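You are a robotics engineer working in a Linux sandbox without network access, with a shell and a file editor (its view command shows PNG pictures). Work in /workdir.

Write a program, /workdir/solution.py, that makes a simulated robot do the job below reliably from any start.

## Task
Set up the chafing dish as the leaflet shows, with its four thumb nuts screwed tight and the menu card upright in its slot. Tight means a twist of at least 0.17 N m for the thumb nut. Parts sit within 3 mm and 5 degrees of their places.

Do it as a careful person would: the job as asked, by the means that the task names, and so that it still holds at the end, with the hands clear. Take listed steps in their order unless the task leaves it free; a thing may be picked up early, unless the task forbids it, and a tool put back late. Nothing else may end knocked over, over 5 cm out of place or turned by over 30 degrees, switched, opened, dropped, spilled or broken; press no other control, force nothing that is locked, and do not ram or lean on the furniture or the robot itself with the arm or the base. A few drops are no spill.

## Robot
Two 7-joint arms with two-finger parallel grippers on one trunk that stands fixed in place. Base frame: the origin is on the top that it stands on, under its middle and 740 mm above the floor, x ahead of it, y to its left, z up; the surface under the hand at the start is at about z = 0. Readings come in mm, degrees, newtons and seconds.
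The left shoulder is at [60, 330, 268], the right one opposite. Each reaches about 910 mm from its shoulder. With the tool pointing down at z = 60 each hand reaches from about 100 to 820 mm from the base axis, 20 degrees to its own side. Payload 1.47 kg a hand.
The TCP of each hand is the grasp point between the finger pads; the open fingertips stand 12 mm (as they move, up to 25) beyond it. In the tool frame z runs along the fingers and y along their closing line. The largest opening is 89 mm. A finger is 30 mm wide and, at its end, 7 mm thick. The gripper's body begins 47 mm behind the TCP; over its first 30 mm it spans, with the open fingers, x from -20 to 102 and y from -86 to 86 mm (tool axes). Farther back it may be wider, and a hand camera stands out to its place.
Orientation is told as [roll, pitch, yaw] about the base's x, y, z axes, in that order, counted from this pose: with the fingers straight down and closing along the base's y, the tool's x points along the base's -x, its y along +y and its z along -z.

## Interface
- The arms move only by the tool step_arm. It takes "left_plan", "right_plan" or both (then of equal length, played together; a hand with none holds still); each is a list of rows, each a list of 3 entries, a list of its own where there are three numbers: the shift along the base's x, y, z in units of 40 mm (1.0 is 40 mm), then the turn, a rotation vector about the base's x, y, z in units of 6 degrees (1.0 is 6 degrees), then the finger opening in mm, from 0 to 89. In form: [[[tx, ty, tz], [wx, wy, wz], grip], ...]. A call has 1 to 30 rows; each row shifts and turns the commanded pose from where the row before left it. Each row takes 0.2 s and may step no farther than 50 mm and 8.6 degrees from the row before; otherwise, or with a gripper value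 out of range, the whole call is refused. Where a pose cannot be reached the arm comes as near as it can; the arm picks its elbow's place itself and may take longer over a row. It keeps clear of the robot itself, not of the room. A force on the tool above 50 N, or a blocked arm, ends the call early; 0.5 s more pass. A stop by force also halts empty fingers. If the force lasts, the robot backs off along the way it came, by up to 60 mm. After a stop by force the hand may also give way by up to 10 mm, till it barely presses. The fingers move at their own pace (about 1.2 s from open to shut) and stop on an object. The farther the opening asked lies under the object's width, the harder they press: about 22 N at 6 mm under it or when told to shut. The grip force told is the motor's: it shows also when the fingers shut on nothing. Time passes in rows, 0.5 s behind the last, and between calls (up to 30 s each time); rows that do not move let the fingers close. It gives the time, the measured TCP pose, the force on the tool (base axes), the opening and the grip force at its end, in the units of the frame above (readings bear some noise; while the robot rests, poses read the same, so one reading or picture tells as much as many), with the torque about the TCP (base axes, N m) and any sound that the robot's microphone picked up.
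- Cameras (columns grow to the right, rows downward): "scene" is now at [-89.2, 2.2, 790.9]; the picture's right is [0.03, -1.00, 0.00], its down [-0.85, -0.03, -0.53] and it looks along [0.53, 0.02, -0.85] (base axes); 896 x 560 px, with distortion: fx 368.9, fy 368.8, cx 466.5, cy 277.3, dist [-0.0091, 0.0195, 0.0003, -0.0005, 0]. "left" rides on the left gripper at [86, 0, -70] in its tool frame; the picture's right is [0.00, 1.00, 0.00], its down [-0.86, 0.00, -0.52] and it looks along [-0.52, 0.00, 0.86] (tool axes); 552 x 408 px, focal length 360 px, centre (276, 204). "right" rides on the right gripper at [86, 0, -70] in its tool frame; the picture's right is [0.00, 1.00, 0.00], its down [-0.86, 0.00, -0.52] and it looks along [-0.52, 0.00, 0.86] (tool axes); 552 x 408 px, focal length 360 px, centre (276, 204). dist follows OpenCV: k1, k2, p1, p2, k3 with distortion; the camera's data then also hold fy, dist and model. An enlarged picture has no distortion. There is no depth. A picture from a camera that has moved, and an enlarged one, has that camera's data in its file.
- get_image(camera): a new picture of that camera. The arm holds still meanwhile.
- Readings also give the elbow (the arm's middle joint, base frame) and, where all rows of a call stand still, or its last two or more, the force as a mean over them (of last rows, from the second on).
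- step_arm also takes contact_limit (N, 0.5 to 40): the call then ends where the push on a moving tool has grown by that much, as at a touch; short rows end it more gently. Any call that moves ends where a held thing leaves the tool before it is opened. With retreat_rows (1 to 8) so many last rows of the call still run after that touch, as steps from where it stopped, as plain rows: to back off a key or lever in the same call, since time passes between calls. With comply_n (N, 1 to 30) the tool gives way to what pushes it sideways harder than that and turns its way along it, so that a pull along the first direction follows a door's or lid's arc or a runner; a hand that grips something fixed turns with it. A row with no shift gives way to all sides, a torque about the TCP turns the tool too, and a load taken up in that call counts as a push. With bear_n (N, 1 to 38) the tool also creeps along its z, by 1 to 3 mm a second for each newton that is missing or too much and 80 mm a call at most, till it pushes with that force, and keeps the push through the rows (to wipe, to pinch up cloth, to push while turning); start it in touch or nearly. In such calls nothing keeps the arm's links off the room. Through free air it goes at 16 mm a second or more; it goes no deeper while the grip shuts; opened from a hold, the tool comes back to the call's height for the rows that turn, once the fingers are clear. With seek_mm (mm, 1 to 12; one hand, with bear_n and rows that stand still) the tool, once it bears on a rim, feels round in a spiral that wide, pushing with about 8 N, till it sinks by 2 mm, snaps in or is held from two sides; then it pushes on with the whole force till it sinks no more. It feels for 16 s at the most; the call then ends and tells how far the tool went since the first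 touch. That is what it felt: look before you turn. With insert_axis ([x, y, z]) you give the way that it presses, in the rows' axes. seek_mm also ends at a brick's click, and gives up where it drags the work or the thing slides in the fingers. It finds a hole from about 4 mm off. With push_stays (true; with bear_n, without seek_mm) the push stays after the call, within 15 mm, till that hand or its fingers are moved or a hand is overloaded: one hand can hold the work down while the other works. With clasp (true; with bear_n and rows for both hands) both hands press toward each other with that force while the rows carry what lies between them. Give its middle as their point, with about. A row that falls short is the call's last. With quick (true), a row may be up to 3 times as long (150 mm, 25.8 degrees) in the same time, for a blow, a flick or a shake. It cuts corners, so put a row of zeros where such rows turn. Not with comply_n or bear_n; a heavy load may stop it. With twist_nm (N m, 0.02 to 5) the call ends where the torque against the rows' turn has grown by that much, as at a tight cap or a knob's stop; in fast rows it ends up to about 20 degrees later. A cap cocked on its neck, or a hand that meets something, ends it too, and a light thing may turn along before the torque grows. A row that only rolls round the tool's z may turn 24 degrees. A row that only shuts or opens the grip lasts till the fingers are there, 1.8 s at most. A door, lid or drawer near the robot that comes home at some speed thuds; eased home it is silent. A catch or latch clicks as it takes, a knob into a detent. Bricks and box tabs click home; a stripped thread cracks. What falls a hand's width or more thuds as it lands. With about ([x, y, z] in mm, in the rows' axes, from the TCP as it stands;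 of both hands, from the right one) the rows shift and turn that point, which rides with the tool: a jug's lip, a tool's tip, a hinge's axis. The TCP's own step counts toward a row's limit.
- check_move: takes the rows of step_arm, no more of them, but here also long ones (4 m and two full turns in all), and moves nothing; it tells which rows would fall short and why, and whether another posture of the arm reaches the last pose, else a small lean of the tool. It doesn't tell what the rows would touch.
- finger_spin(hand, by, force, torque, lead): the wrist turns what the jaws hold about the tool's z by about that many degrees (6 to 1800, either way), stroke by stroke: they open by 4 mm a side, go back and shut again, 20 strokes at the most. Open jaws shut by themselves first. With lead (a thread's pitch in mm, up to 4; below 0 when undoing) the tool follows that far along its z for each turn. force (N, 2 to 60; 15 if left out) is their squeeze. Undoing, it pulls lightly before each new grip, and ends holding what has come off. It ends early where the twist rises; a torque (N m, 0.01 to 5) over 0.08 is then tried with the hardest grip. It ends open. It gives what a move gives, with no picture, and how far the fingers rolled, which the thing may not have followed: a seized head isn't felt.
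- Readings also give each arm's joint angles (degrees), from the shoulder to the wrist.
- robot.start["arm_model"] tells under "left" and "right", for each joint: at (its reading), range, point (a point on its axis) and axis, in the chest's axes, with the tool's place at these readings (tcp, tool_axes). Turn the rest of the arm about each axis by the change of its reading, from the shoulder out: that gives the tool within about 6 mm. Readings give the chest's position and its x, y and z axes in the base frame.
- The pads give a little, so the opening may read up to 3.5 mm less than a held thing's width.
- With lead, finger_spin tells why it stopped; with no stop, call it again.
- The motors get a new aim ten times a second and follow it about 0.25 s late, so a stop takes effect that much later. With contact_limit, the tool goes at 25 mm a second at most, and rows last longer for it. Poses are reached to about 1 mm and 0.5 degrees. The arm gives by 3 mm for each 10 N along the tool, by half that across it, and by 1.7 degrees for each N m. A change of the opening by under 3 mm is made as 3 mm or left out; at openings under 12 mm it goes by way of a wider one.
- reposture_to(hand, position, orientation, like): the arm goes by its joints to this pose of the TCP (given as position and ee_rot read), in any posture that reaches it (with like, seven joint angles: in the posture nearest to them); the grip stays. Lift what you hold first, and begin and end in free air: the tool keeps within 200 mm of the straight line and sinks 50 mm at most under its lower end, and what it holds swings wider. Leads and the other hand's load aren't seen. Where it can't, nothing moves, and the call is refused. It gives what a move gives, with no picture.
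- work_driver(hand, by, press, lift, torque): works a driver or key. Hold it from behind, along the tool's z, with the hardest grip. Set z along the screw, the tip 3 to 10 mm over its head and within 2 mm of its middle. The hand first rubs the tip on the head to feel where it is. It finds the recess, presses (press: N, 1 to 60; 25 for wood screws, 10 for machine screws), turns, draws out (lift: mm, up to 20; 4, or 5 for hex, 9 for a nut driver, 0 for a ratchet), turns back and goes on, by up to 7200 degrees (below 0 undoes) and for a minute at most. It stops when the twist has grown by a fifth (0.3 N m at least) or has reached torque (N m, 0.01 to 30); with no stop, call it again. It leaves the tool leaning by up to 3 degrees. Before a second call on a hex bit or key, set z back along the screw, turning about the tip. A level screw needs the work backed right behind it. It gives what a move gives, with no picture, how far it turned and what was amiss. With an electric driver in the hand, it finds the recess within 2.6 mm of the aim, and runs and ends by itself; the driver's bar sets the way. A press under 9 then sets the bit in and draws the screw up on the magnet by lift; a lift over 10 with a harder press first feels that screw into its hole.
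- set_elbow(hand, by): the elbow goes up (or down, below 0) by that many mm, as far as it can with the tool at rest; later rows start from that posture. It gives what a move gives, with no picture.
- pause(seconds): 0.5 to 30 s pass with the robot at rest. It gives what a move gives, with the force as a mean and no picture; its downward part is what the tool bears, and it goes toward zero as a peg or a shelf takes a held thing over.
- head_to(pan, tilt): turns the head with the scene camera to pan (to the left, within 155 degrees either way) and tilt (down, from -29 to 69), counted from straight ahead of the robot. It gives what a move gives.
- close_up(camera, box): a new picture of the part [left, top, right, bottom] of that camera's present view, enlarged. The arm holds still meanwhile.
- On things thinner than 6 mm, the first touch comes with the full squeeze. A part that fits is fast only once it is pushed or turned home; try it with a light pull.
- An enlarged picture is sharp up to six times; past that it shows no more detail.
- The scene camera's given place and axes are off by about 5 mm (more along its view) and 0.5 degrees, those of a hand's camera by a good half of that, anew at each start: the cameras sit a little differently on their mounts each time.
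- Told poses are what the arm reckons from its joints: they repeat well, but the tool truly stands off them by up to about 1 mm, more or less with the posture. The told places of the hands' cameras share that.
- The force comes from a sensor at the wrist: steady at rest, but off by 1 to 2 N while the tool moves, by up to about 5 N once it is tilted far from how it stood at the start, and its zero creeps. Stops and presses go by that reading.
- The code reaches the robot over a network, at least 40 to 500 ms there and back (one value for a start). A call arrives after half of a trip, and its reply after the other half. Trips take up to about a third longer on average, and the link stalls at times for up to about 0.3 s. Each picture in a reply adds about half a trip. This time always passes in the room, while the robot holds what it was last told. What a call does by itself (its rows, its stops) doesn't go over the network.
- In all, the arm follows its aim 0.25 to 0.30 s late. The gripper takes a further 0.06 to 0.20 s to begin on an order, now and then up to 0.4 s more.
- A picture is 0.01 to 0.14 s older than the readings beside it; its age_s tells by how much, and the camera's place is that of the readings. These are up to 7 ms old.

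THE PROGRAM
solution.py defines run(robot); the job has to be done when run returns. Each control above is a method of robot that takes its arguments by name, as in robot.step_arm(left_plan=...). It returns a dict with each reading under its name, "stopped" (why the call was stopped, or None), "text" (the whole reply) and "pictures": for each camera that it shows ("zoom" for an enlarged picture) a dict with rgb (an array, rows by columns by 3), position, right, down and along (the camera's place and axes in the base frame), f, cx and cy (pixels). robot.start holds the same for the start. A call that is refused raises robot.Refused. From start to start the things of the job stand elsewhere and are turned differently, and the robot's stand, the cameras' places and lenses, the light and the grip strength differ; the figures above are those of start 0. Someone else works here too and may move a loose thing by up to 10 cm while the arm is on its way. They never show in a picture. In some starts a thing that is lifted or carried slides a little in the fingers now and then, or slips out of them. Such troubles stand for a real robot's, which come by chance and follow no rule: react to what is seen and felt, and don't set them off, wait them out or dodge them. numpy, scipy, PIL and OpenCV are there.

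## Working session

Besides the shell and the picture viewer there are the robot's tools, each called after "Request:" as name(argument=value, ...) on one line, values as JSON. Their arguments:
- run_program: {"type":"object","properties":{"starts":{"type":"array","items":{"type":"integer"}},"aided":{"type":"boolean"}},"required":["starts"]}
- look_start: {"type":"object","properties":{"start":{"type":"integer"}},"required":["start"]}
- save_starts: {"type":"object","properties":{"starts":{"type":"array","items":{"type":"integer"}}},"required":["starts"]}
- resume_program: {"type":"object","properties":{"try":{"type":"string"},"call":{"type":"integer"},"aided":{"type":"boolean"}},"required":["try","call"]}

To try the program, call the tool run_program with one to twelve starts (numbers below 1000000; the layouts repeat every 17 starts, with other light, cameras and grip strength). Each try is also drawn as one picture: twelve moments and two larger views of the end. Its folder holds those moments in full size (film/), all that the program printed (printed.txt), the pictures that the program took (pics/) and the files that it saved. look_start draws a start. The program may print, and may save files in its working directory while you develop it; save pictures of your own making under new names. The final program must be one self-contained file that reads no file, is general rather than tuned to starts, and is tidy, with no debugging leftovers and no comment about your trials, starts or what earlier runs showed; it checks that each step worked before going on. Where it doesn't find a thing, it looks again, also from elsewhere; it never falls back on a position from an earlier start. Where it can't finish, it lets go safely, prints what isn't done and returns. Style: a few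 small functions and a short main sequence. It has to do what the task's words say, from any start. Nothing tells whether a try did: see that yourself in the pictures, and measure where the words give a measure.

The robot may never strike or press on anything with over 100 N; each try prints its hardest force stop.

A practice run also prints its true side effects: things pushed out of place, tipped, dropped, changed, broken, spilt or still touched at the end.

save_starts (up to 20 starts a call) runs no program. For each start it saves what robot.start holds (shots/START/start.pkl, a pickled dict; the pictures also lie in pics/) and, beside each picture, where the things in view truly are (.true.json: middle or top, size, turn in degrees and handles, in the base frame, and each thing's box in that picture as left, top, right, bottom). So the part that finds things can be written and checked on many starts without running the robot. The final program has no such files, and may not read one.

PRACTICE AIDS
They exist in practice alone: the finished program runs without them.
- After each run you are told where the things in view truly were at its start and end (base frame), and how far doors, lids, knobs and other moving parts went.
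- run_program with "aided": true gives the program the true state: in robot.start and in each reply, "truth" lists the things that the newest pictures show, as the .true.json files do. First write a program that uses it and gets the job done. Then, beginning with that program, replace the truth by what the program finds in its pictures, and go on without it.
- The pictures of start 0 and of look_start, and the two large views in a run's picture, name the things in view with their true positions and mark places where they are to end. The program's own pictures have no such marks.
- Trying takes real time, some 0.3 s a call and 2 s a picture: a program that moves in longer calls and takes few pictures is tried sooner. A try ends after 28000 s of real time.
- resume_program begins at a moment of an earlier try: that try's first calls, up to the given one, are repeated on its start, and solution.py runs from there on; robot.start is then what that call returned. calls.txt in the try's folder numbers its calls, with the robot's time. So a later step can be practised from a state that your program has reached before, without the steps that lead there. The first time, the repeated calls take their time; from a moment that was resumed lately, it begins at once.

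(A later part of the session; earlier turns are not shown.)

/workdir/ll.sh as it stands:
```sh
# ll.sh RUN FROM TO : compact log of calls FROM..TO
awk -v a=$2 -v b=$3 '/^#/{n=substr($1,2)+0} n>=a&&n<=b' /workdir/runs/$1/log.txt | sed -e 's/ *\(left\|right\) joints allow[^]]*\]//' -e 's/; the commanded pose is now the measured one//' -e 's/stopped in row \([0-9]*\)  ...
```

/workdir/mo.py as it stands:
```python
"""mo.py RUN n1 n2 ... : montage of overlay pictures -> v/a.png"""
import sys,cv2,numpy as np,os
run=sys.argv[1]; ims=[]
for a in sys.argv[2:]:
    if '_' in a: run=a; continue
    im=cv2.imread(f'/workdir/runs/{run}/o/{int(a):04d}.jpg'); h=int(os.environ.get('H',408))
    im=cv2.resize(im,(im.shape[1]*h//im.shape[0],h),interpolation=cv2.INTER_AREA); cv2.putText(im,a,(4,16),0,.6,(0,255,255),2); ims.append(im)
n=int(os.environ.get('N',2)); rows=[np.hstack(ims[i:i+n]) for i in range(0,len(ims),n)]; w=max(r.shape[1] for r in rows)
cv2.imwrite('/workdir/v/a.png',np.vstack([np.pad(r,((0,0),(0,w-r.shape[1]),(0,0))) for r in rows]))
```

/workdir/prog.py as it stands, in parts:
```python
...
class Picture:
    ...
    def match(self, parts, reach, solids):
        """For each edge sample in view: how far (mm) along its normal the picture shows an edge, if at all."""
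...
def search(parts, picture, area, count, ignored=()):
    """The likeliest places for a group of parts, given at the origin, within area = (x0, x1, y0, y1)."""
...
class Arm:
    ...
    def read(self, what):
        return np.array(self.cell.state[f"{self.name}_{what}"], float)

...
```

```bash
cd /workdir && N=3 H=400 python mo.py 031_start104 571 573 577 599 604 609 && cat src/b_parts.py | sed -n 1,250p
```

```text
# ---------------------------------------------------------------- the kit

GREY, YELLOW = 0, 1


def edge_rows(points, tangents, sign, channel):
    """Edge samples; sign tells whether the inside is higher (1) or lower (-1) in the channel, or either (0)."""
    tangents = tangents / norm(tangents, axis=1)[:, None]
    return np.c_[points, tangents, np.full(len(points), sign), np.full(len(points), channel)]


def outline(corners, count, sign, channel=GREY):
    """Samples spread evenly round a polygon that runs anticlockwise as the camera sees it."""
    sides = np.roll(corners, -1, 0) - corners
    lengths = norm(sides, axis=1)
    along = (np.arange(count) + 0.5) / count * lengths.sum()
    i = np.searchsorted(lengths.cumsum(), along)
    part = 1 - (lengths.cumsum()[i] - along) / lengths[i]
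    return edge_rows(corners[i] + part[:, None] * sides[i], sides[i], sign, channel)


def oblong(width, depth, z, x=0, y=0):
    return np.array([[x + a * width / 2, y + b * depth / 2, z] for a, b in ((-1, -1), (1, -1), (1, 1), (-1, 1))])


def slim_outline(width, depth, z, sign, channel=GREY, y=0):
    """Samples round a slim oblong, with enough of them on its ends."""
    return outline(oblong(2 * depth, depth, z, y=y), 24, sign, channel) * np.r_[width / depth / 2, np.ones(7)]


def circle(radius, z, x=0, y=0):
    a = np.radians(np.arange(0, 360, 10))
    return np.c_[x + radius * np.cos(a), y + radius * np.sin(a), np.full(len(a), z)]


def rounded(width, depth, z, radius):
    ring = circle(radius, z)
    return ring + np.sign(ring.round(6)) * [width / 2 - radius, depth / 2 - radius, 0]


def block(width, depth, foot, top, x=0, y=0, frame=EYE):
    return frame @ pose(x, y, (foot + top) / 2), np.array([width, depth, top - foot]) / 2


def disc(radius, foot, top, x=0):
    return [block(1.9 * radius, 1.1 * radius, foot, top, frame=pose(x, yaw=yaw)) for yaw in (0, 60, 120)]


def walls(width, depth, thick, foot, top, x=0, y=0):
    return ([block(thick, depth, foot, top, x + s * (width - thick) / 2, y) for s in (-1, 1)]
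            + [block(width, thick, foot, top, x, y + s * (depth - thick) / 2) for s in (-1, 1)])


@dataclass(eq=False)
class Hold:
    """A way to take a part: the tool's pose in the part's frame, and the width between the pads."""
    grasp: np.ndarray
    width: float
    cost: float


@dataclass(eq=False)
class Kind:
    name: str
    size: float
    period: int                                     # it looks the same after this turn; 0 if round
    edges: list
    solids: list
    hulls: list = field(default_factory=list)       # convex bodies seen by their silhouettes
    holds: list = field(default_factory=list)
    drags: list = field(default_factory=list)       # holds for sliding it along
    twins: list = field(default_factory=list)       # poses in which it looks nearly the same
    topples: int = 40                               # the most that it may lean after a fall
    droop: float = 0                                # how far its free end may sag in the fingers
    vague: float = 1                                # its true edges may lie this far from the ones given
    tint: float = -1                                # the least yellowness of its middle

    @property
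    def box(self):
        """The middle and the half sizes of a box round it."""
        corners = Part(self, EYE).corners
        return (corners.min(0) + corners.max(0)) / 2, np.ptp(corners, axis=0) / 2

    @property
    def span(self):
        return 2 * norm(self.box[1])


@dataclass(eq=False)
class Part:
    kind: Kind
    pose: np.ndarray
    base: "Part" = None                             # the part that it sits in or on
    lost: bool = False
    nudges: int = 0

    @property
    def root(self):
        return self.base.root if self.base else self

    @property
    def solids(self):
        return [(self.pose @ frame, half) for frame, half in self.kind.solids]

    @property
    def corners(self):
        return np.vstack([apply(frame, list(product(*zip(-half, half)))) for frame, half in self.solids])

    @property
    def middle(self):
        return apply(self.pose, self.kind.box[0])

    def moved(self, move):
        return Part(self.kind, move @ self.pose)


def turns_of(kind):
    """The turns about its upright axis after which a part looks the same."""
    return range(0, 360, kind.period or 15)


def nearest_like(kind, T, near):
    """Of the poses in which a part looks as it does at T, the one that is turned least from `near`."""
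    return min((T @ pose(yaw=yaw) for yaw in turns_of(kind)), key=lambda like: norm(turn_between(like, near)))


def fingertip(gap):
    """How far the fingertips stand beyond the TCP at this opening."""
    return np.sqrt(55 ** 2 - (gap / 2 - 9) ** 2) - 30


def pad_reach(tilt):
    """How far a tilted pad reaches under its middle."""
    return 15 * (abs(np.cos(np.radians(tilt))) + abs(np.sin(np.radians(tilt))))


def hold_at(pads, width, cost):
    return Hold(pads @ DOWN @ pose(z=15 - fingertip(width)), width, cost)


def from_above(x, y, low, yaw, width, cost=0):
    """Holds at several tilts, in which the fingers reach down to the level `low`."""
    return [hold_at(pose(x, y, low + pad_reach(tilt), yaw, tilt), width, cost + 0.8 * abs(tilt))
            for tilt in range(-48, 49, 12)]


def all_round(low, width, step=15, cost=0):
    return [hold for yaw in range(0, 360, step) for hold in from_above(0, 0, low, yaw, width, cost)]


def both_ways(x, y, low, yaw, width, cost=0):
    return [hold for s in (-1, 1) for flip in (0, 180) for hold in from_above(s * x, s * y, low, yaw + flip, width, cost)]


def slanted(levels, tilt, width):
    """Holds that keep the fingers off the table when the part lies on its +x side."""
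    return [hold_at(pose(min(0, width / 2 - 1 - pad_reach(tilt)), 0, z, 0, tilt + more) @ pose(yaw=flip), width,
                    45 + 4 * i + abs(more) / 2)
            for i, z in enumerate(levels) for more in (0, -8, 8) for flip in (0, 180)]


SOCKETS = [(137 * a, 60 * b) for a, b in CORNERS]
BOARD = pose(roll=60) @ pose(y=151.5)
FLANGE = outline(oblong(236, 166, 46), 140, 1)

TRAY = Kind(
    "burner tray", 310, 360,
    edges=[outline(oblong(310, 202, 12, y=-11), 144, 1), slim_outline(80, 12.8, 24, 1, YELLOW, -102)]
    + [outline(oblong(16.6, 16.6, 34, x, y), 8, -1) for x, y in SOCKETS]
    + [outline(circle(30.5, 24, x), 12, -1) for x in (-55, 55)],
    solids=[block(310, 202, 0, 12, y=-11)] + walls(80, 12.8, 4, 12, 24, y=-102)
    + [wall for x, y in SOCKETS for wall in walls(24.6, 24.6, 4, 12, 34, x, y)],
    drags=both_ways(0, 0, 14, 90, 56), twins=[pose(y=-22, yaw=180)])
CAN = Kind(
    "fuel can", 58, 0,
    edges=[outline(circle(27.75, 39.8), 36, 0), outline(circle(29.4, 4.5), 32, -1, YELLOW),
           outline(circle(29.4, 35), 32, 1, YELLOW)],
    solids=disc(29, 0, 40),
    holds=all_round(17, 58) + slanted([4], -135, 58) + slanted([21], -90, 58), topples=180)
LEG = Kind(
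    "leg", 60, 90,
    edges=[outline(oblong(15.7, 15.7, 100), 20, 0)],
    hulls=[(np.r_[oblong(15.8, 15.8, 0), oblong(15.8, 15.8, 100)], 40, 0, GREY),
           (np.r_[circle(3.1, 104), circle(3.1, 120.2), circle(2.1, 121.2)], 12, 0, GREY)],
    solids=[block(16, 16, 0, 100), block(6, 6, 100, 121)],
    holds=all_round(64, 16, 90) + all_round(79, 16, 90, 6) + slanted([80, 95, 62], -45, 16)
    + slanted([50, 25, 75], -90, 16),
    twins=[pose(yaw=30), pose(yaw=60)], topples=120)
FRAME = Kind(
    "pan frame", 306, 180,
    edges=[outline(oblong(306, 178, 12), 160, 1), outline(oblong(223, 153, 12), 120, -1)]
    + [outline(circle(3.9, 12, x, y), 8, -1) for x, y in SOCKETS],
    solids=[block(41.5, 178, 0, 12, x=s * 132.25) for s in (-1, 1)]
    + [block(223, 12.5, 0, 12, y=s * 82.75) for s in (-1, 1)],
    holds=[hold for (low, cost), off in product(((-8, 0), (0.7, 4)), (0, -12, 12))
           for hold in both_ways(132.25, off, low, 90, 41.5, cost + 2 * abs(off))
           + both_ways(off, 82.75, low, 0, 12.5, cost + 2 * abs(off) + 50)],
    drags=[hold for off in (0, -30, 30, -60, 60) for hold in both_ways(132.25, off, 3, 90, 41.5, abs(off) / 6)])
NUT = Kind(
    "thumb nut", 25, 0,
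    edges=[],
    hulls=[(np.r_[circle(12.3, 0), circle(12.3, 13), circle(10, 16.8), circle(3, 20)], 32, 1, YELLOW)],
    solids=disc(12.5, 0, 19),
    holds=all_round(2.5, 24.5) + slanted([18], -45, 24.5) + slanted([-2.5], -135, 24.5)
    + slanted([7], -90, 24.5), topples=180, tint=0.33)
PAN = Kind(
    "water pan", 236, 180,
    edges=[FLANGE[abs(FLANGE[:, 1]) > 26], outline(rounded(215.4, 145.4, 46, 5), 100, -1)],
    solids=walls(220, 150, 3, 0, 43) + walls(236, 166, 11, 43, 46) + [block(220, 150, 0, 3)]
    + [block(4, 50, 46, 70, x=s * 116) for s in (-1, 1)],
    holds=both_ways(116, 0, 48, 90, 4),
    drags=both_ways(116, 0, 48, 90, 4) + both_ways(0, 77.5, 34, 0, 11, 10), droop=70)
DISH = Kind(
    "food dish", 138, 180,
    edges=[outline(rounded(95, 131, 63.5, 7), 56, -1)],
    hulls=[(np.r_[rounded(99, 135, 4, 9), rounded(101.5, 137.5, 63.5, 10)], 72, 1, GREY)],
    solids=walls(102, 138, 3.5, 0, 64) + [block(102, 138, 0, 3)],
    holds=both_ways(49, 0, 46, 90, 4) + both_ways(0, 67, 46, 0, 4, 30)
    + [hold for a, b in CORNERS for hold in from_above(49 * a, 43 * b, 46, 90 * b, 4, 8)],
    drags=both_ways(0, 67, 50, 0, 4))
LID = Kind(
    "dish lid", 138, 180,
    edges=[outline(oblong(100, 138, 10.5), 72, 1)],
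    hulls=[(np.r_[circle(12, 20), circle(12, 30)], 20, -1, GREY)],
    solids=[block(100, 138, 8, 11), block(90, 126, 0, 8)] + disc(12, 11, 31),
    holds=all_round(14, 24), drags=all_round(14, 24))
CARD = Kind(
    "menu card", 70, 180,
    edges=[slim_outline(69, 4, 55, 1)],
    hulls=[(np.r_[oblong(70, 4, 0), oblong(70, 4, 55)], 48, 1, GREY)],
    solids=[block(70, 4, 0, 55)],
    holds=all_round(43, 4, 180) + all_round(46, 4, 180, 10) + all_round(49, 4, 180, 30))
RACK = Kind(
    "rack", 320, 360,
    edges=[outline(oblong(190, 36, 25, x=-75), 60, 1), outline(oblong(130, 36, 5, x=85), 40, 1)],
    solids=[block(320, 36, 0, 5, x=-10), block(190, 36, 5, 25, x=-75), block(86, 18, 5, 17, x=95)],
    twins=[pose(-150, yaw=180)])
EASEL, TIPPED_EASEL = EASELS = [Kind(
    "leaflet", 426, 360,
    edges=[outline(apply(T @ BOARD, oblong(426, 304, 0)), 72, 1), outline(apply(T, oblong(426, 192, 3, y=96.5)), 48, 1)],
    solids=[block(426, 304, -3, 0, frame=T @ BOARD), block(426, 192, 0, 3, y=96.5, frame=T)],
    vague=6) for T in (pose(y=-96.5), pose(y=-132, roll=-98.9) @ pose(y=-193))]

IN_RACK = [Part(CARD, pose(95, 0, 5))] + [Part(LEG, pose(-50 * i, 0, 5)) for i in range(4)]
KIT = {TRAY: 1, RACK: 1, FRAME: 1, PAN: 1, DISH: 2, LID: 2, CAN: 2, NUT: 4}
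```

View /workdir/v/a.png

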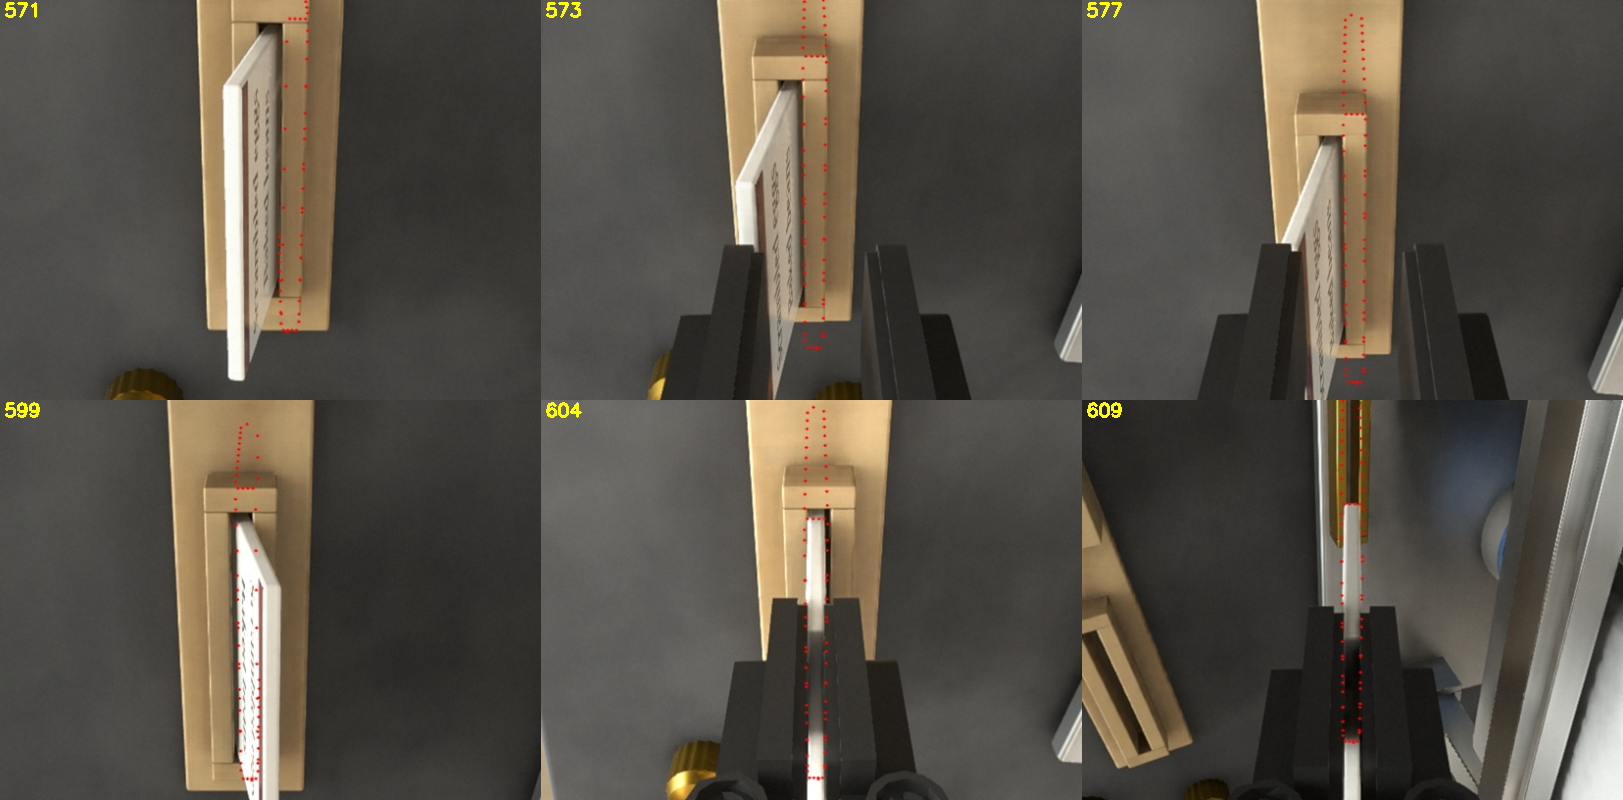

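```bash
cd /workdir && cat > cnt.py <<'E'
import glob,re,collections
car=collections.Counter(); drop=collections.Counter(); where=collections.defaultdict(list)
for f in sorted(glob.glob('runs/0[12345]*/log.txt')):
    L=open(f).read().split('\n'); 
    for i,l in enumerate(L):
        m=re.match(r'== DONE (.*) call',l)
        if m: car[m[1]]+=1
        m=re.search(r'PRINT.*the ([a-z ]+) has slipped',l)
        if m: drop[m[1]]+=1; where[m[1]].append(f.split('/')[1].replace('_start','/'))
for k in car: print(k,car[k],drop[k],*where[k])
E
python cnt.py; grep -h -A0 "load menu card\|fit menu card" runs/0{28,29,30,31}*/log.txt | sed 's/(.*err/ err/' | cut -c1-90 | awk '{printf "%s\n",$0}' | head -70 | tr -s ' ' | paste - - | column -t -s$'\t'
```

```text
fuel can 64 0
leg 125 0
pan frame 24 12 021/4 025/40 025/41 026/58 029/89 030/0 030/0 030/116 031/0 031/0 031/103 031/108
thumb nut 30 0
water pan 19 10 029/116 029/116 029/116 029/116 029/116 029/116 029/116 030/0 030/0 030/0
food dish 38 2 030/0 030/0
dish lid 34 0
menu card 14 0bash: column: command not found
```

```bash
cd /workdir && ls runs/031_start108/o/*.jpg | sed 's/.*\///;s/.jpg//' | tr '\n' ' ' | cut -c1-1500 | grep -o '03[4-9].*' | cut -c1-500; W=200 sh ll.sh 031_start108 520 533 | cut -c1-200 | head -30;  W=200 sh ll.sh 031_start108 230 240 | cut -c1-200; ls runs/031_start108
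```

```text
035 0037 0038 0039 0040 0041 0042 0047 0049 0052 0057 0058 0059 0061 0062 0063 0069 0070 0073 0076 0078 0081 0084 0085 0086 0088 0089 0090 0103 0104 0109 0111 0114 0118 0119 0120 0122 0123 0124 0133 0134 0139 0141 0144 0149 0150 0151 0153 0154 0155 0162 0163 0168 0170 0173 0177 0178 0179 0181 0182 0183 0194 0195 0201 0203 0206 0211 0212 0213 0215 0216 0217 0223 0224 0229 0233 0235 0244 0247 0248 0250 0253 0255 0258 0269 0270 0273 0275 0278 0284 0288 0290 0293 0297 0298 0299 0303 0305 0308 0310 0
#520 l=1x[0 0 0 0 0 0] g33  -> t843.1 [480.5 39.4 156.7] [-0.2 -0.9 103.5] F [0.0 -0.1 0.5] gap 33.1 0.0
#521 l=4x[-0.1 -0. 25. 0. 0. 0. ] g33  -> t844.5 [479.9 39.8 181.4] [-0.2 -0.8 103.5] F [0.0 0.0 0.3] gap 33.1 0.1
#522 l=4x[ 0. 0. 75. 0. 0. 0.] g50  -> t846.0 [480.3 39.8 256.0] [-0.2 -0.8 103.6] F [-0.2 -0.3 0.3] gap 49.9 0.0
#523 pic left
 fit burner tray 10 OK q0.72 n124 (530.5 -100.7 0.0|0.0 -0.0 133.5) d [-0.33 -0.07 -0. ] [-0. -0. 0.] err[-0.5 0.9 0. ] yaw0.5 tilt0
#524 pic scene
 fit thumb nut 1 OK q0.46 n64 (480.9 39.9 128.9|0.0 0.0 -1.5) d [ 0.93 -0.17 -0.08] [0. 0. 0.] err[ 0.9 -0.1 -1.6] yaw-0.5 tilt0
== DONE thumb nut call 524 t 846.0
#525 rep left [26 -16 -45 105 -11 85 0]  -> t848.6 [440.4 524.3 370.8] [0.5 1.6 -162.6] F [0.3 -0.3 0.8] gap 49.9 0.0
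#526 pic scene
== NO PLAN thumb nut (392.7 -42.7 129.0|-0.0 0.0 -46.5) 0.3
== PRINT Trying again: no thumb nut can be brought to its place
#527 pic scene
== NO PLAN thumb nut (392.7 -42.7 129.0|-0.0 0.0 -46.5) 0.3
== PRINT Trying again: no thumb nut can be brought to its place
#528 pic scene
== NO PLAN thumb nut (392.7 -42.7 129.0|-0.0 0.0 -46.5) 0.3
== PRINT Trying again: no thumb nut can be brought to its place
#529 pic scene
== NO PLAN thumb nut (392.7 -42.7 129.0|-0.0 0.0 -46.5) 0.3
== PRINT Trying again: no thumb nut can be brought to its place
#530 pic scene
== NO PLAN thumb nut (392.7 -42.7 129.0|-0.0 0.0 -46.5) 0.3
== PRINT Trying again: no thumb nut can be brought to its place
#531 pic scene
== NO PLAN thumb nut (392.7 -42.7 129.0|-0.0 0.0 -46.5) 0.3
== PRINT Trying again: no thumb nut can be brought to its place
#532 pic scene
== NO PLAN thumb nut (392.7 -42.7 129.0|-0.0 0.0 -46.5) 0.3
== PRINT Trying again: no thumb nut can be brought to its place
#230 rep right [28 45 -30 76 44 43 -40]  -> t372.1 [793.3 -204.3 169.2] [-2.9 27.5 -158.0] F [0.1 -0.2 0.1] gap 88.8 0.0
#231 rep right [38 48 -40 84 75 45 -79]  -> t373.7 [770.5 -166.3 130.4] [0.0 36.1 -136.5] F [-0.5 -0.4 -0.4] gap 88.8 0.2
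#232 r=1x[0 0 0 0 0 0] g72  -> t375.0 [770.6 -166.3 131.2] [0.0 36.1 -136.5] F [-0.6 0.0 -0.2] gap 70.8 0.2
#233 pic right
 fit pan frame 1 OK q0.87 n132 (870.2 -260.0 0.0|0.0 0.0 133.5) d [ 0.04 1.26 -0. ] [-0. -0. -0.01] err[0.2 0. 0. ] yaw0.5 tilt0
#234 r=5x[ 4.8 -1.3 -81.2 -0.1 0.1 0. ] g56  -> t376.9 [776.3 -168.3 50.5] [0.0 36.1 -136.5] F [-0.1 -0.4 0.3] gap 55.9 0.0
#235 pic right
 fit pan frame 1 OK q0.92 n87 (870.5 -259.9 0.0|0.0 0.0 133.5) d [ 0.33 0.04 -0. ] [-0. -0. 0.] err[0.5 0.1 0. ] yaw0.5 tilt0
== LEANT on something up to 11 N
#236 r=1x[ -0.5 0.7 -19.5 -0.1 0.1 0. ] g56 contact_limit=6  -> t378.5 [775.2 -168.0 31.3] [-0.1 36.1 -136.6] F [-0.4 -0.2 0.1] gap 55.9 0.0 the right upper arm leant on something up to 11 N
== LEANT on something up to 11 N
#237 r=1x[0 0 0 0 0 0] g0  -> t380.5 [774.9 -167.8 30.7] [0.2 36.0 -136.5] F [-0.5 -0.2 0.1] gap 40.8 27.7 the right upper arm leant on something up to 11 N
== LEANT on something up to 9 N
#238 r=9x[-20. -25.4 0. 0. 0. 0.1] g0 contact_limit=25  -> t383.0 [755.1 -192.8 30.1] [-0.3 36.0 -136.2] F [0.0 0.5 0.2] gap 41.3 27.8 the right upper arm leant on something up to 9 N
#239 r=1x[0 0 0 0 0 0] g50  -> t384.3 [754.9 -192.9 30.8] [-0.3 35.9 -136.7] F [-0.3 0.0 0.0] gap 50.4 0.1
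#240 r=4x[ 0.1 -0.1 25. 0. 0. 0. ] g50  -> t385.7 [755.5 -192.4 55.9] [-0.3 36.0 -136.7] F [-0.3 -0.2 -0.2] gap 50.4 0.1
calls.txt
film
film.png
log.txt
o
pics
printed.txt
s
solution.py
```

```bash
cd /workdir && grep -h "PRINT" runs/0{1,2,3}*/log.txt | sed 's/.*PRINT //;s/Trying again: //' | cut -c1-70 | sed 's/[0-9]\+/N/g' | sort | uniq -c | sort -rn | head -50; grep -h "load menu card\|fit menu card" runs/0{28,29,30}*/log.txt | sed 's/(.*err/ err/;s/menu card//' | tr -s ' ' | cut -c1-60 | paste - - - | head -30
```

```text
     19 the leg is not where it should be
     18 injected drop
     17 the leg lies where it can't be taken
     16 the food dish doesn't go in
     14 the water pan is not where it should be
     13 the pan frame is not where it should be
     13 the burner tray is not where it should be
     12 the pan frame has slipped
     12 the fuel can is not where it should be
     12 reposture_to was refused: it found no way there; nothing moved
     10 the water pan has slipped
     10 the menu card can't be brought to its slot
      7 the left hand was stopped: stopped in row N (left hand): the force on 
      7 the food dish is not where it should be
      7 no water pan can be brought to its place
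      7 no thumb nut can be brought to its place
      6 the pan frame can't be found
      6 the leg doesn't go in
      6 the food dish can't be set down as it is held
      6 no dish lid can be brought to its place
      5 the menu card is not where it should be
      5 no pan frame can be brought to its place
      5 it can't be seen how the water pan lies in the fingers
      4 the menu card can't be brought into its seat
      4 the burner tray can't be found
      3 the right hand was stopped: stopped in row N (right hand): the force o
      3 the leg can't be brought into its seat
      3 the food dish can't be brought into its seat
      3 the dish lid is not where it should be
      2 the water pan can't be brought into its seat
      2 the slot's side of the stand can't be reached
      2 the food dish has slipped
      2 no menu card can be brought to its place
      1 the water pan sits badly
      1 the water pan doesn't go in
      1 the left hand was stopped: stopped in row N (left hand): the held thin
      1 the food dish sits badly
 fit 1 OK q0.83 n71 err[-0.8 0.9 -0.5] yaw-0.1 tilt0 0.0s	 fit 1 OK q0.83 n71 err[-1.3 1.5 -0.5] yaw-0.1 tilt0 0.0s	 fit 1 OK q0.83 n71 err[-1.5 1.3 -0.5] yaw-0.1 tilt1 0.0s
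 load OK q0.72 n72 q0.88 n45 err[-0.5 1.7 0.5] yaw0.0 tilt19	 load OK q0.71 n72 q0.79 n16 err[-0.2 1.1 1. ] yaw-0.6 tilt1	 fit 1 OK q0.90 n56 err[-0.3 0.3 -0.4] yaw-0.5 tilt0 0.0s
 fit 1 OK q0.84 n58 err[ 0.2 2. -0.5] yaw-0.3 tilt0 0.0s	 fit 1 OK q0.83 n71 err[ 0.4 2.5 -0.5] yaw-0.3 tilt0 0.0s	 fit 1 OK q0.83 n71 err[ 0.2 2.9 -0.5] yaw0.3 tilt0 0.0s
 fit 1 OK q0.89 n72 err[-0.4 0.8 -0.5] yaw-0.4 tilt0 0.0s	 fit 1 OK q0.89 n72 err[-1.2 0.7 -0.5] yaw-0.4 tilt0 0.0s	 fit 1 OK q0.76 n72 err[-1.7 1.3 -0.5] yaw-0.1 tilt0 0.0s
 fit 1 OK q0.89 n72 err[-0.7 0.4 -0.5] yaw-0.1 tilt0 0.0s	 fit 1 OK q0.76 n72 err[-1.4 0.8 -0.5] yaw-0.1 tilt0 0.0s	 fit 1 OK q0.76 n72 err[-2.1 0.6 -0.5] yaw0.0 tilt0 0.0s
 fit 1 OK q0.89 n72 err[-0.4 0.3 -0.5] yaw-0.1 tilt0 0.0s	 fit 1 OK q0.76 n72 err[-1.3 0.4 -0.5] yaw-0.1 tilt0 0.0s	 fit 1 OK q0.76 n72 err[-2.7 1.2 -0.5] yaw0.1 tilt0 0.0s
 load OK q0.75 n71 q0.79 n31 err[-0.3 -0.2 0.6] yaw-0.1 tilt	 load OK q0.77 n72 q0.00 n0 err[0.2 0.1 0.5] yaw-0.6 tilt17 	 fit 1 OK q0.88 n56 err[ 0.2 0.5 -0.5] yaw0.4 tilt0 0.0s
 fit 1 OK q0.83 n71 err[-1. 0.3 -0.5] yaw-0.6 tilt0 0.0s	 fit 1 OK q0.83 n71 err[-0.9 0.3 -0.5] yaw-0.6 tilt0 0.0s	 fit 1 OK q0.80 n71 err[-1.5 0.4 -0.5] yaw-0.0 tilt1 0.0s
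 load OK q0.86 n70 q0.72 n44 err[-0.6 0.4 0.7] yaw-0.7 tilt1	 load OK q0.86 n61 q0.81 n18 err[-1.1 -0. 0.4] yaw-0.2 tilt1	 fit 1 OK q0.88 n56 err[-1. -0. -0.4] yaw-0.5 tilt0 0.0s
 fit 1 OK q0.92 n71 err[-0.3 0.8 -0.5] yaw0.1 tilt0 0.0s	 fit 1 OK q0.83 n58 err[-1.2 1.1 -0.5] yaw-0.1 tilt0 0.0s	 fit 1 OK q0.75 n68 err[-1.6 0.8 -0.5] yaw0.8 tilt0 0.0s
 load OK q0.55 n67 q0.69 n45 err[ 1. -0.7 1.5] yaw1.0 tilt19	 load OK q0.55 n67 q0.80 n17 err[ 0. -0.8 0.2] yaw1.0 tilt19	 fit 1 OK q0.93 n56 err[ 0.8 0.8 -0.3] yaw0.1 tilt0 0.0s
 fit 1 OK q0.83 n71 err[-1. 0.6 -0.5] yaw0.3 tilt0 0.0s	 fit 1 OK q0.83 n71 err[-1.4 0.1 -0.5] yaw0.4 tilt0 0.0s	 fit 1 OK q0.73 n61 err[-1.7 0.9 -0.5] yaw-0.0 tilt0 0.0s
 load OK q0.30 n62 q0.86 n48 err[-0.9 0.7 1.2] yaw0.7 tilt19	 load OK q0.80 n60 q0.70 n17 err[-0.9 -0.1 1.6] yaw1.2 tilt1	 fit 1 OK q0.95 n56 err[-0. -0.3 -0.4] yaw-0.1 tilt0 0.0s
 fit 1 OK q0.84 n58 err[ 0.1 1.2 -0.5] yaw-0.6 tilt0 0.0s	 fit 1 OK q0.83 n71 err[-0.4 1.5 -0.5] yaw-0.6 tilt0 0.0s	 fit 1 OK q0.83 n71 err[-1.5 2.4 -0.5] yaw-0.3 tilt0 0.0s
 load OK q0.67 n61 q0.81 n45 err[ 1. 0.4 -0.7] yaw-0.5 tilt1	 load OK q0.79 n67 q0.67 n15 err[-0.5 0.2 -1. ] yaw-0.5 tilt	 fit 1 OK q0.88 n56 err[ 0.3 0.9 -0.4] yaw0.1 tilt0 0.0s
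```

```bash
cd /workdir && cat src/d_reach.py
```

```text
# ---------------------------------------------------------------- the arms' shape and reach

SIDES = {"left": -1, "right": 1}
CAMERA = from_axes([0, 1, 0], [-0.8563, 0, -0.5165], [-0.5165, 0, 0.8563], [86, 0, -70])
LINKS = np.array([[0, 0, 0], [0, 0, 293], [52.5, 0, 0], [-77.5, 0, 342.5], [0, 0, 0], [-76, 0, 97], [0, 0, 150]])
LIMITS = np.array([[-150, -100, -150, 38, -150, 8, -166], [150, 110, 150, 170, 150, 170, 166]])
TOOL = 7
ARM_BALLS = np.array(                               # link, place in the link's frame, radius
    [[1, 0, y, z, radius] for y, radius in ((0, 60), (38, 64), (72, 68)) for z in (0, 35, 70, 100)]
    + [[1, 0, 0, z, 55] for z in range(140, 300, 40)]
    + [[3, 0, y, 0, 62] for y in (-40, 40)]
    + [[3, -77.5, 0, z, 58] for z in range(20, 340, 50)]
    + [[5, 0, y, 0, 55] for y in (-35, 35)]
    + [[5, -76, 0, z, 55] for z in (0, 45, 90)])
FURNITURE = [block(3000, 3000, -50, 0), block(70, 60, 0, 900, x=-10), block(90, 50, 230, 310, x=15)]
FURNITURE += [block(120, 120, 0, 155, 60, 330 * side) for side in (-1, 1)]


def link_frames(side, joints):
    """The frame of each joint, then that of the tool."""
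    T, frames = shifted(EYE, 60, -330 * side, 268), []
    for i, angle in enumerate(np.radians(joints)):
        c, s, turn = np.cos(angle), np.sin(angle), np.eye(4)
        turn[:3, :3] = [[c, 0, s], [0, 1, 0], [-s, 0, c]] if i % 2 else [[c, -s * side, 0], [s * side, c, 0], [0, 0, 1]]
        frames.append(T @ turn)
        T = shifted(frames[-1], *frames[-1][:3, :3] @ LINKS[i])
    return np.array(frames + [T @ np.diag([-1.0, -1, 1, 1])])


def solve_joints(side, T, swivel, guess=None):
    """The joint angles for tool pose T with the third joint at `swivel`; None if out of reach."""
    wrist = apply(T, [0, 0, -247]) - [60, -330 * side, 268]
    if norm(wrist) > 725:
        return None
    roll = side * (180 - (heading(-T[:3, 0]) - heading(wrist)) % 360)
    joints = np.array([side * heading(wrist) - 0.8 * swivel, 10, swivel, 100, 0, 70, roll] if guess is None else guess)
    free = [0, 1, 3, 4, 5, 6]
    for _ in range(30):
        frames = link_frames(side, joints)
        miss = np.r_[T[:3, 3] - frames[TOOL, :3, 3], 200 * np.radians(turn_between(frames[TOOL], T))]
        if abs(miss).max() < 0.05:
            if guess is None:
                joints[6] = (joints[6] + 180) % 360 - 180
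            return joints if ((joints > LIMITS[0]) & (joints < LIMITS[1])).all() else None
        axes = np.array([frames[i, :3, 1] if i % 2 else side * frames[i, :3, 2] for i in free])
        J = np.vstack([np.cross(axes, frames[TOOL, :3, 3] - frames[free, :3, 3]).T, 200 * axes.T])
        step = np.degrees(np.linalg.solve(J.T @ J + 4 * np.eye(6), J.T @ miss))
        joints[free] += step * min(1, 25 / abs(step).max())
    return None


def raised(joints, angle):
    """The posture with the whole arm swung up about the shoulder."""
    return joints + angle * np.array([0, -1, 0, 0, 0, 1, 0])


def postures_along(path, strides):
    """Postures along a path, its first left out, no farther apart than these turns of the joints."""
    return [joints for a, b in zip(path, path[1:]) if abs(a - b).max() > 0.3
            for joints in np.linspace(a, b, int((abs(a - b) / strides).max()) + 2)[1:]]


def backed(T, height):
    """Tool pose T drawn back by `height`, as straight up as the fingers can go along what they straddle."""
    up = np.array([0, 0, 1.0]) - T[2, 1] * T[:3, 1]
    return shifted(T, *up * height / norm(up))


def finger_solids(T, gap):
    tip, half = fingertip(gap), gap / 2
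    return [block(width, thick, foot, top, y=s * (half + aside), frame=T) for s in (-1, 1)
            for width, thick, aside, foot, top in ((31, 8, 4, tip - 12, tip + 1), (33, 15, 7.5, -40, tip - 9),
                                                   (40, 50, 27, -60, tip - 36))]


def hand_balls(gap):
    tip, half = fingertip(gap), gap / 2
    finger = ([[x, half + 3.5, tip - z, 3.5] for x in (-11.5, -6, 0, 6, 11.5) for z in (3.5, 9)]
              + [[x, half + 6.5, tip - z, 6.5] for x in (-8.5, 0, 8.5) for z in (16, 24, 32)]
              + [[x, half + 18, tip - 44, 11] for x in (-6, 6)]
              + [[0, 37 + 0.74 * half, -43, 17], [0, 28, -72, 25], [0, 15, -105, 37], [0, 12, -145, 42]])
    balls = np.vstack([finger, np.multiply(finger, [1, -1, 1, 1]), [[84, 0, -78, 25], [50, 0, -100, 22]]])
    return np.c_[np.full(len(balls), TOOL), balls]


def points_in(solids):
    return np.vstack([apply(frame, list(product(*[np.linspace(-h, h, int(h // 14) + 2) for h in half])))
                      for frame, half in solids])


def load_balls(kind, carried):
    """Points all over a part that rides with the tool, and where they would be if it sagged."""
    points = points_in(Part(kind, carried).solids)
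    sagged = points + np.outer(abs(points[:, 1]), [0, 0, kind.droop / kind.size])
    return np.array([[TOOL, *point, 0] for point in np.unique(np.r_[points, sagged], axis=0)])


def placed_balls(side, joints, balls):
    frames = link_frames(side, joints)
    frames[:TOOL, :, 1] *= side
    frames = frames[balls[:, 0].astype(int)]
    return np.einsum("nij,nj->ni", frames[:, :3, :3], balls[:, 1:4]) + frames[:, :3, 3], balls[:, 4]


class Room:
    """Boxes to keep clear of."""

    def __init__(self, solids):
        self.frames, self.half = np.array([s[0] for s in solids]), np.array([s[1] for s in solids])

    def clearance(self, centres, radii=0):
        local = (centres[None] - self.frames[:, None, :3, 3]) @ self.frames[:, :3, :3]
        outside = np.maximum(abs(local) - self.half[:, None], 0)
        return (np.sqrt(np.einsum("ijk,ijk->ij", outside, outside).min(0)) - radii).min()


def gap_between(these, those):
    return min(Room(those).clearance(points_in(these)), Room(these).clearance(points_in(those)))
```

```bash
cd /workdir && cat > sl.py <<'E'
import glob,re,sys
for f in sorted(glob.glob('runs/0[23]*/log.txt')):
    if f<'runs/025': continue
    T=open(f).read(); L=T.split('\n')
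    for i,l in enumerate(L):
        if l.startswith('== PLAN pan frame'): plan=l
        if 'contact_limit=30' in l and any('fit pan frame' in x for x in L[i-2:i]):
            out=[]
            for j in range(i,len(L)):
                if L[j].startswith('     t'):
                    m=re.findall(r'\[([^\]]*)\]',L[j]); r=[round(float(x)) for x in m[1].split(',')]; g=re.search(r'gap ([\d.]+)',L[j])[1]
                    out.append(f'{r[0]}/{r[1]}:{g}')
                if 'load pan' in L[j]: out.append('L'+L[j].split('vs')[-1])
                if 'PRINT' in L[j] or 'DONE' in L[j]: out.append(L[j][-12:]); break
            print(f[5:-8].replace('_start','/'),plan[18:].split('[')[0].replace('.0',''),*out[:9],'..',out[-1])
E
python sl.py
```

```text
025/35 right 16 (-132.2 0 24.4|0 0 90)  0/0:40.8 -30/-9:41.1 -65/1:41.1 -65/1:41.1 -34/-10:41.1 0/0:41.1 L   load pan frame OK q0.82 n65 (556.6 110.0 190.1|0.5 0.9 88.2) d [ 1.55 -0.26 -2.57] [-0.63  0.52 -0.6 ] err[1.7 0.1 4.1] yaw0.2 tilt3 -1/0:41.1 L   load pan frame OK q0.83 n66 (556.0 109.2 154.7|-0.2 -1.6 88.5) d [-0.82  0.53  4.14] [ 1.6  -0.12  0.51] err[2.  1.  7.7] yaw0.5 tilt2 ..  234 t 321.6
025/40 right 65 (132.2 3.6 28.5|-0 24 90)  0/24:41.2 -1/25:41.2 18/9:41.2 43/6:41.2 67/11:41.6 67/11:41.6 69/13:41.6 31/6:16.4 31/6:0.0 ..  has slipped
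025/41 right 67 (132.2 3.6 28.5|-0 24 90)  0/24:40.9 0/25:37.6 -1/25:0.0  has slipped ..  has slipped
025/41 right 67 (-132.2 -3.6 28.5|0 24 -90)  0/24:40.9 -1/25:40.9 14/10:40.9 34/5:40.9 54/8:41.2 67/12:41.2 67/12:41.2 70/14:41.2 28/5:41.2 ..  284 t 489.0
025/47 right 16 (-132.2 0 24.4|0 0 90)  0/0:40.6 0/0:40.6 -30/-9:41.3 -66/1:41.3 -65/1:41.3 -35/-11:41.3 0/0:41.3 L   load pan frame OK q0.86 n63 (541.5 93.9 191.1|1.1 0.5 83.4) d [ 1.12 -0.25 -1.46] [-0.23  1.27 -0.39] err[ 1.6 -0.   8.1] yaw-0.6 tilt4 -1/1:41.3 ..  236 t 342.9
026/56 right 31 (-132.2 0 24.4|0 0 90)  0/0:40.9 -65/0:41.2 -65/1:41.2 -33/-10:41.2 0/0:41.2 L2 -1/0:41.2 L0 -1/0:41.2 ..  255 t 352.4
026/57 right 87 (132.2 47.6 28.5|-0 24 90)  0/24:41.2 -1/25:41.2 19/10:41.2 44/12:41.2 63/21:41.2 73/27:41.2 73/27:41.2 34/12:41.2 0/24:41.6 ..  274 t 405.9
026/58 right 110 (132.2 47.6 28.5|-0 24 90)  0/24:41.2 32/35:41.2 57/30:41.2 78/58:41.2 6/66:41.2 -24/32:41.2 -4/-3:41.2 45/10:0.0 45/10:0.0 ..  has slipped
027/18 right 23 (-132.2 0 24.4|0 0 90)  0/0:40.7 -30/-9:41.1 -65/2:41.4 -65/2:41.1 -34/-11:41.1 0/0:41.4 L4 -4/0:41.4 L0 .. it should be
027/18 right 1 (132.2 0 15.7|0 0 -90)  -4/0:40.7 0/0:40.7 0/0:40.7 L1 0/0:40.7 L0 0/0:40.7 0/0:40.7 -1/0:40.7 .. it should be
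027/18 right 1 (-132.2 0 15.7|0 0 90)  -4/0:40.7 -1/0:40.7 L1 0/1:40.7 L0 0/0:40.7 0/0:40.7 0/0:40.7 0/0:40.7 ..  431 t 692.6
027/71 right 169 (132.2 15.6 28.5|-0 24 90)  0/24:40.8 18/9:41.2 40/7:41.2 58/12:41.2 69/16:41.2 70/16:41.2 72/18:41.2 31/8:41.2 0/24:41.2 ..  262 t 356.0
027/74 right 69 (132.2 3.6 28.5|-0 24 90)  0/24:41.2 -1/25:41.2 21/9:41.2 47/7:41.2 68/11:41.2 68/11:41.2 70/14:41.2 29/5:41.2 0/24:41.6 ..  300 t 394.1
027/75 right 75 (132.2 1.8 27|0 12 90)  0/12:40.7 -3/13:40.7 21/1:40.7 46/0:41.0 65/6:41.0 65/6:41.0 67/8:41.0 29/-2:41.0 0/12:41.8 ..  274 t 422.9
028/101 right 40 (132.2 1.8 27|0 12 90)  0/12:40.8 0/12:40.8 33/1:40.8 66/6:41.2 65/6:41.2 67/8:41.2 30/-2:41.2 0/12:41.2 0/12:41.2 ..  293 t 534.4
028/86 right 28 (-132.2 0 24.4|0 0 90)  0/0:40.9 -30/-9:41.2 -65/1:41.2 -65/1:41.2 -34/-11:41.2 0/0:41.2 L3 -3/0:41.2 3/3:50.0 ..  284 t 394.6
029/116 right 48 (132.2 3.6 28.5|-0 24 90)  0/24:40.8 0/24:41.1 30/10:41.1 56/11:41.1 67/11:41.1 66/16:41.1 67/12:41.1 72/17:41.1 32/7:41.1 ..  296 t 430.0
029/89 right 55 (132.2 3.6 28.5|-0 24 90)  0/24:40.8 -2/27:41.3 18/8:41.3 45/6:41.3 67/11:41.3 68/11:41.3 70/14:41.3 37/7:0.0 37/7:0.0 ..  has slipped
029/89 left 7 (-132.2 0 15.7|0 0 90)  0/-18:40.8 0/-19:40.8 -1/0:41.6 L3 -4/1:41.6 -1/4:0.0 0/1:0.0 0/16:0.0 0/6:0.0 ..  330 t 531.2
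030/0 right 39 (132.2 1.8 27|0 12 90)  0/12:41.2 -1/13:41.6 13/5:13.2 12/4:0.0  has slipped ..  has slipped
030/0 right 56 (132.2 3.6 19.8|-0 24 90)  0/8:0.0  has slipped ..  has slipped
030/0 right 56 (132.2 3.6 19.8|-0 24 90)  0/8:40.8 -1/8:41.2 24/0:41.2 48/4:41.2 67/12:41.2 67/11:41.2 28/4:41.2 -1/24:41.2 0/24:41.2 ..  351 t 632.7
030/116 right 30 (132.2 1.8 27|0 12 90)  0/12:40.8 35/1:41.1 65/6:41.6 66/6:41.6 67/8:41.6 30/-2:41.6 1/12:9.6 1/12:0.0  has slipped ..  has slipped
030/116 left 0 (-132.2 0 15.7|0 0 90)  0/0:40.8 0/0:40.8 L0 0/0:40.8 8/11:0.0 0/16:0.0 0/16:0.0 0/6:0.0 0/16:0.0 ..  311 t 462.4
030/95 right 89 (132.2 15.6 28.5|-0 24 90)  0/24:40.7 15/10:40.7 36/7:41.1 56/12:41.1 74/17:41.1 69/16:41.1 69/16:41.1 31/7:41.1 0/24:41.1 ..  341 t 577.7
031/0 right 37 (132.2 1.8 27|0 12 90)  0/12:41.2 -1/12:41.2 16/2:6.0 16/2:0.0  has slipped ..  has slipped
031/0 right 59 (132.2 3.6 19.8|-0 24 90)  0/8:41.2 -1/8:42.0 23/1:42.4 47/4:16.8 47/4:0.0  has slipped ..  has slipped
031/0 right 45 (132.2 1.8 18.3|0 12 90)  -15/8:40.8 15/1:41.2 51/9:41.2 65/6:41.2 67/8:41.2 29/-4:41.6 0/12:41.6 0/12:41.6 L6 ..  340 t 632.4
031/103 right 15 (-132.2 0 24.4|0 0 90)  0/0:40.8 -30/-9:41.3 -65/1:41.3 -65/1:41.3 -34/-11:41.3 -18/-6:0.0 -18/-6:0.0  has slipped ..  has slipped
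031/103 left 25 (-132.2 0 15.7|0 0 -90)  -2/25:40.8 0/0:41.3 0/0:41.3 L2 2/-1:41.3 -2/-4:0.0 0/16:0.0 1/-2:0.0 0/16:0.0 ..  360 t 707.8
031/104 right 17 (132.2 1.8 27|0 12 90)  0/12:40.9 32/0:41.2 66/6:41.2 66/6:41.2 67/8:41.2 30/-3:41.2 0/12:41.5 0/12:41.5 L4 ..  378 t 765.4
031/108 right 87 (132.2 3.6 28.5|-0 24 90)  0/24:41.3 -1/25:41.3 22/9:41.3 48/8:41.3 67/11:41.3 67/11:41.3 69/14:41.3 32/7:12.7 32/7:0.0 ..  has slipped
031/108 left 10 (-132.2 0 24.4|0 0 90)  0/-18:41.5 0/-19:41.5 0/0:41.3 L4 -4/3:41.3 0/4:0.0 0/1:0.0 0/16:0.0 0/6:0.0 ..  327 t 520.2
```

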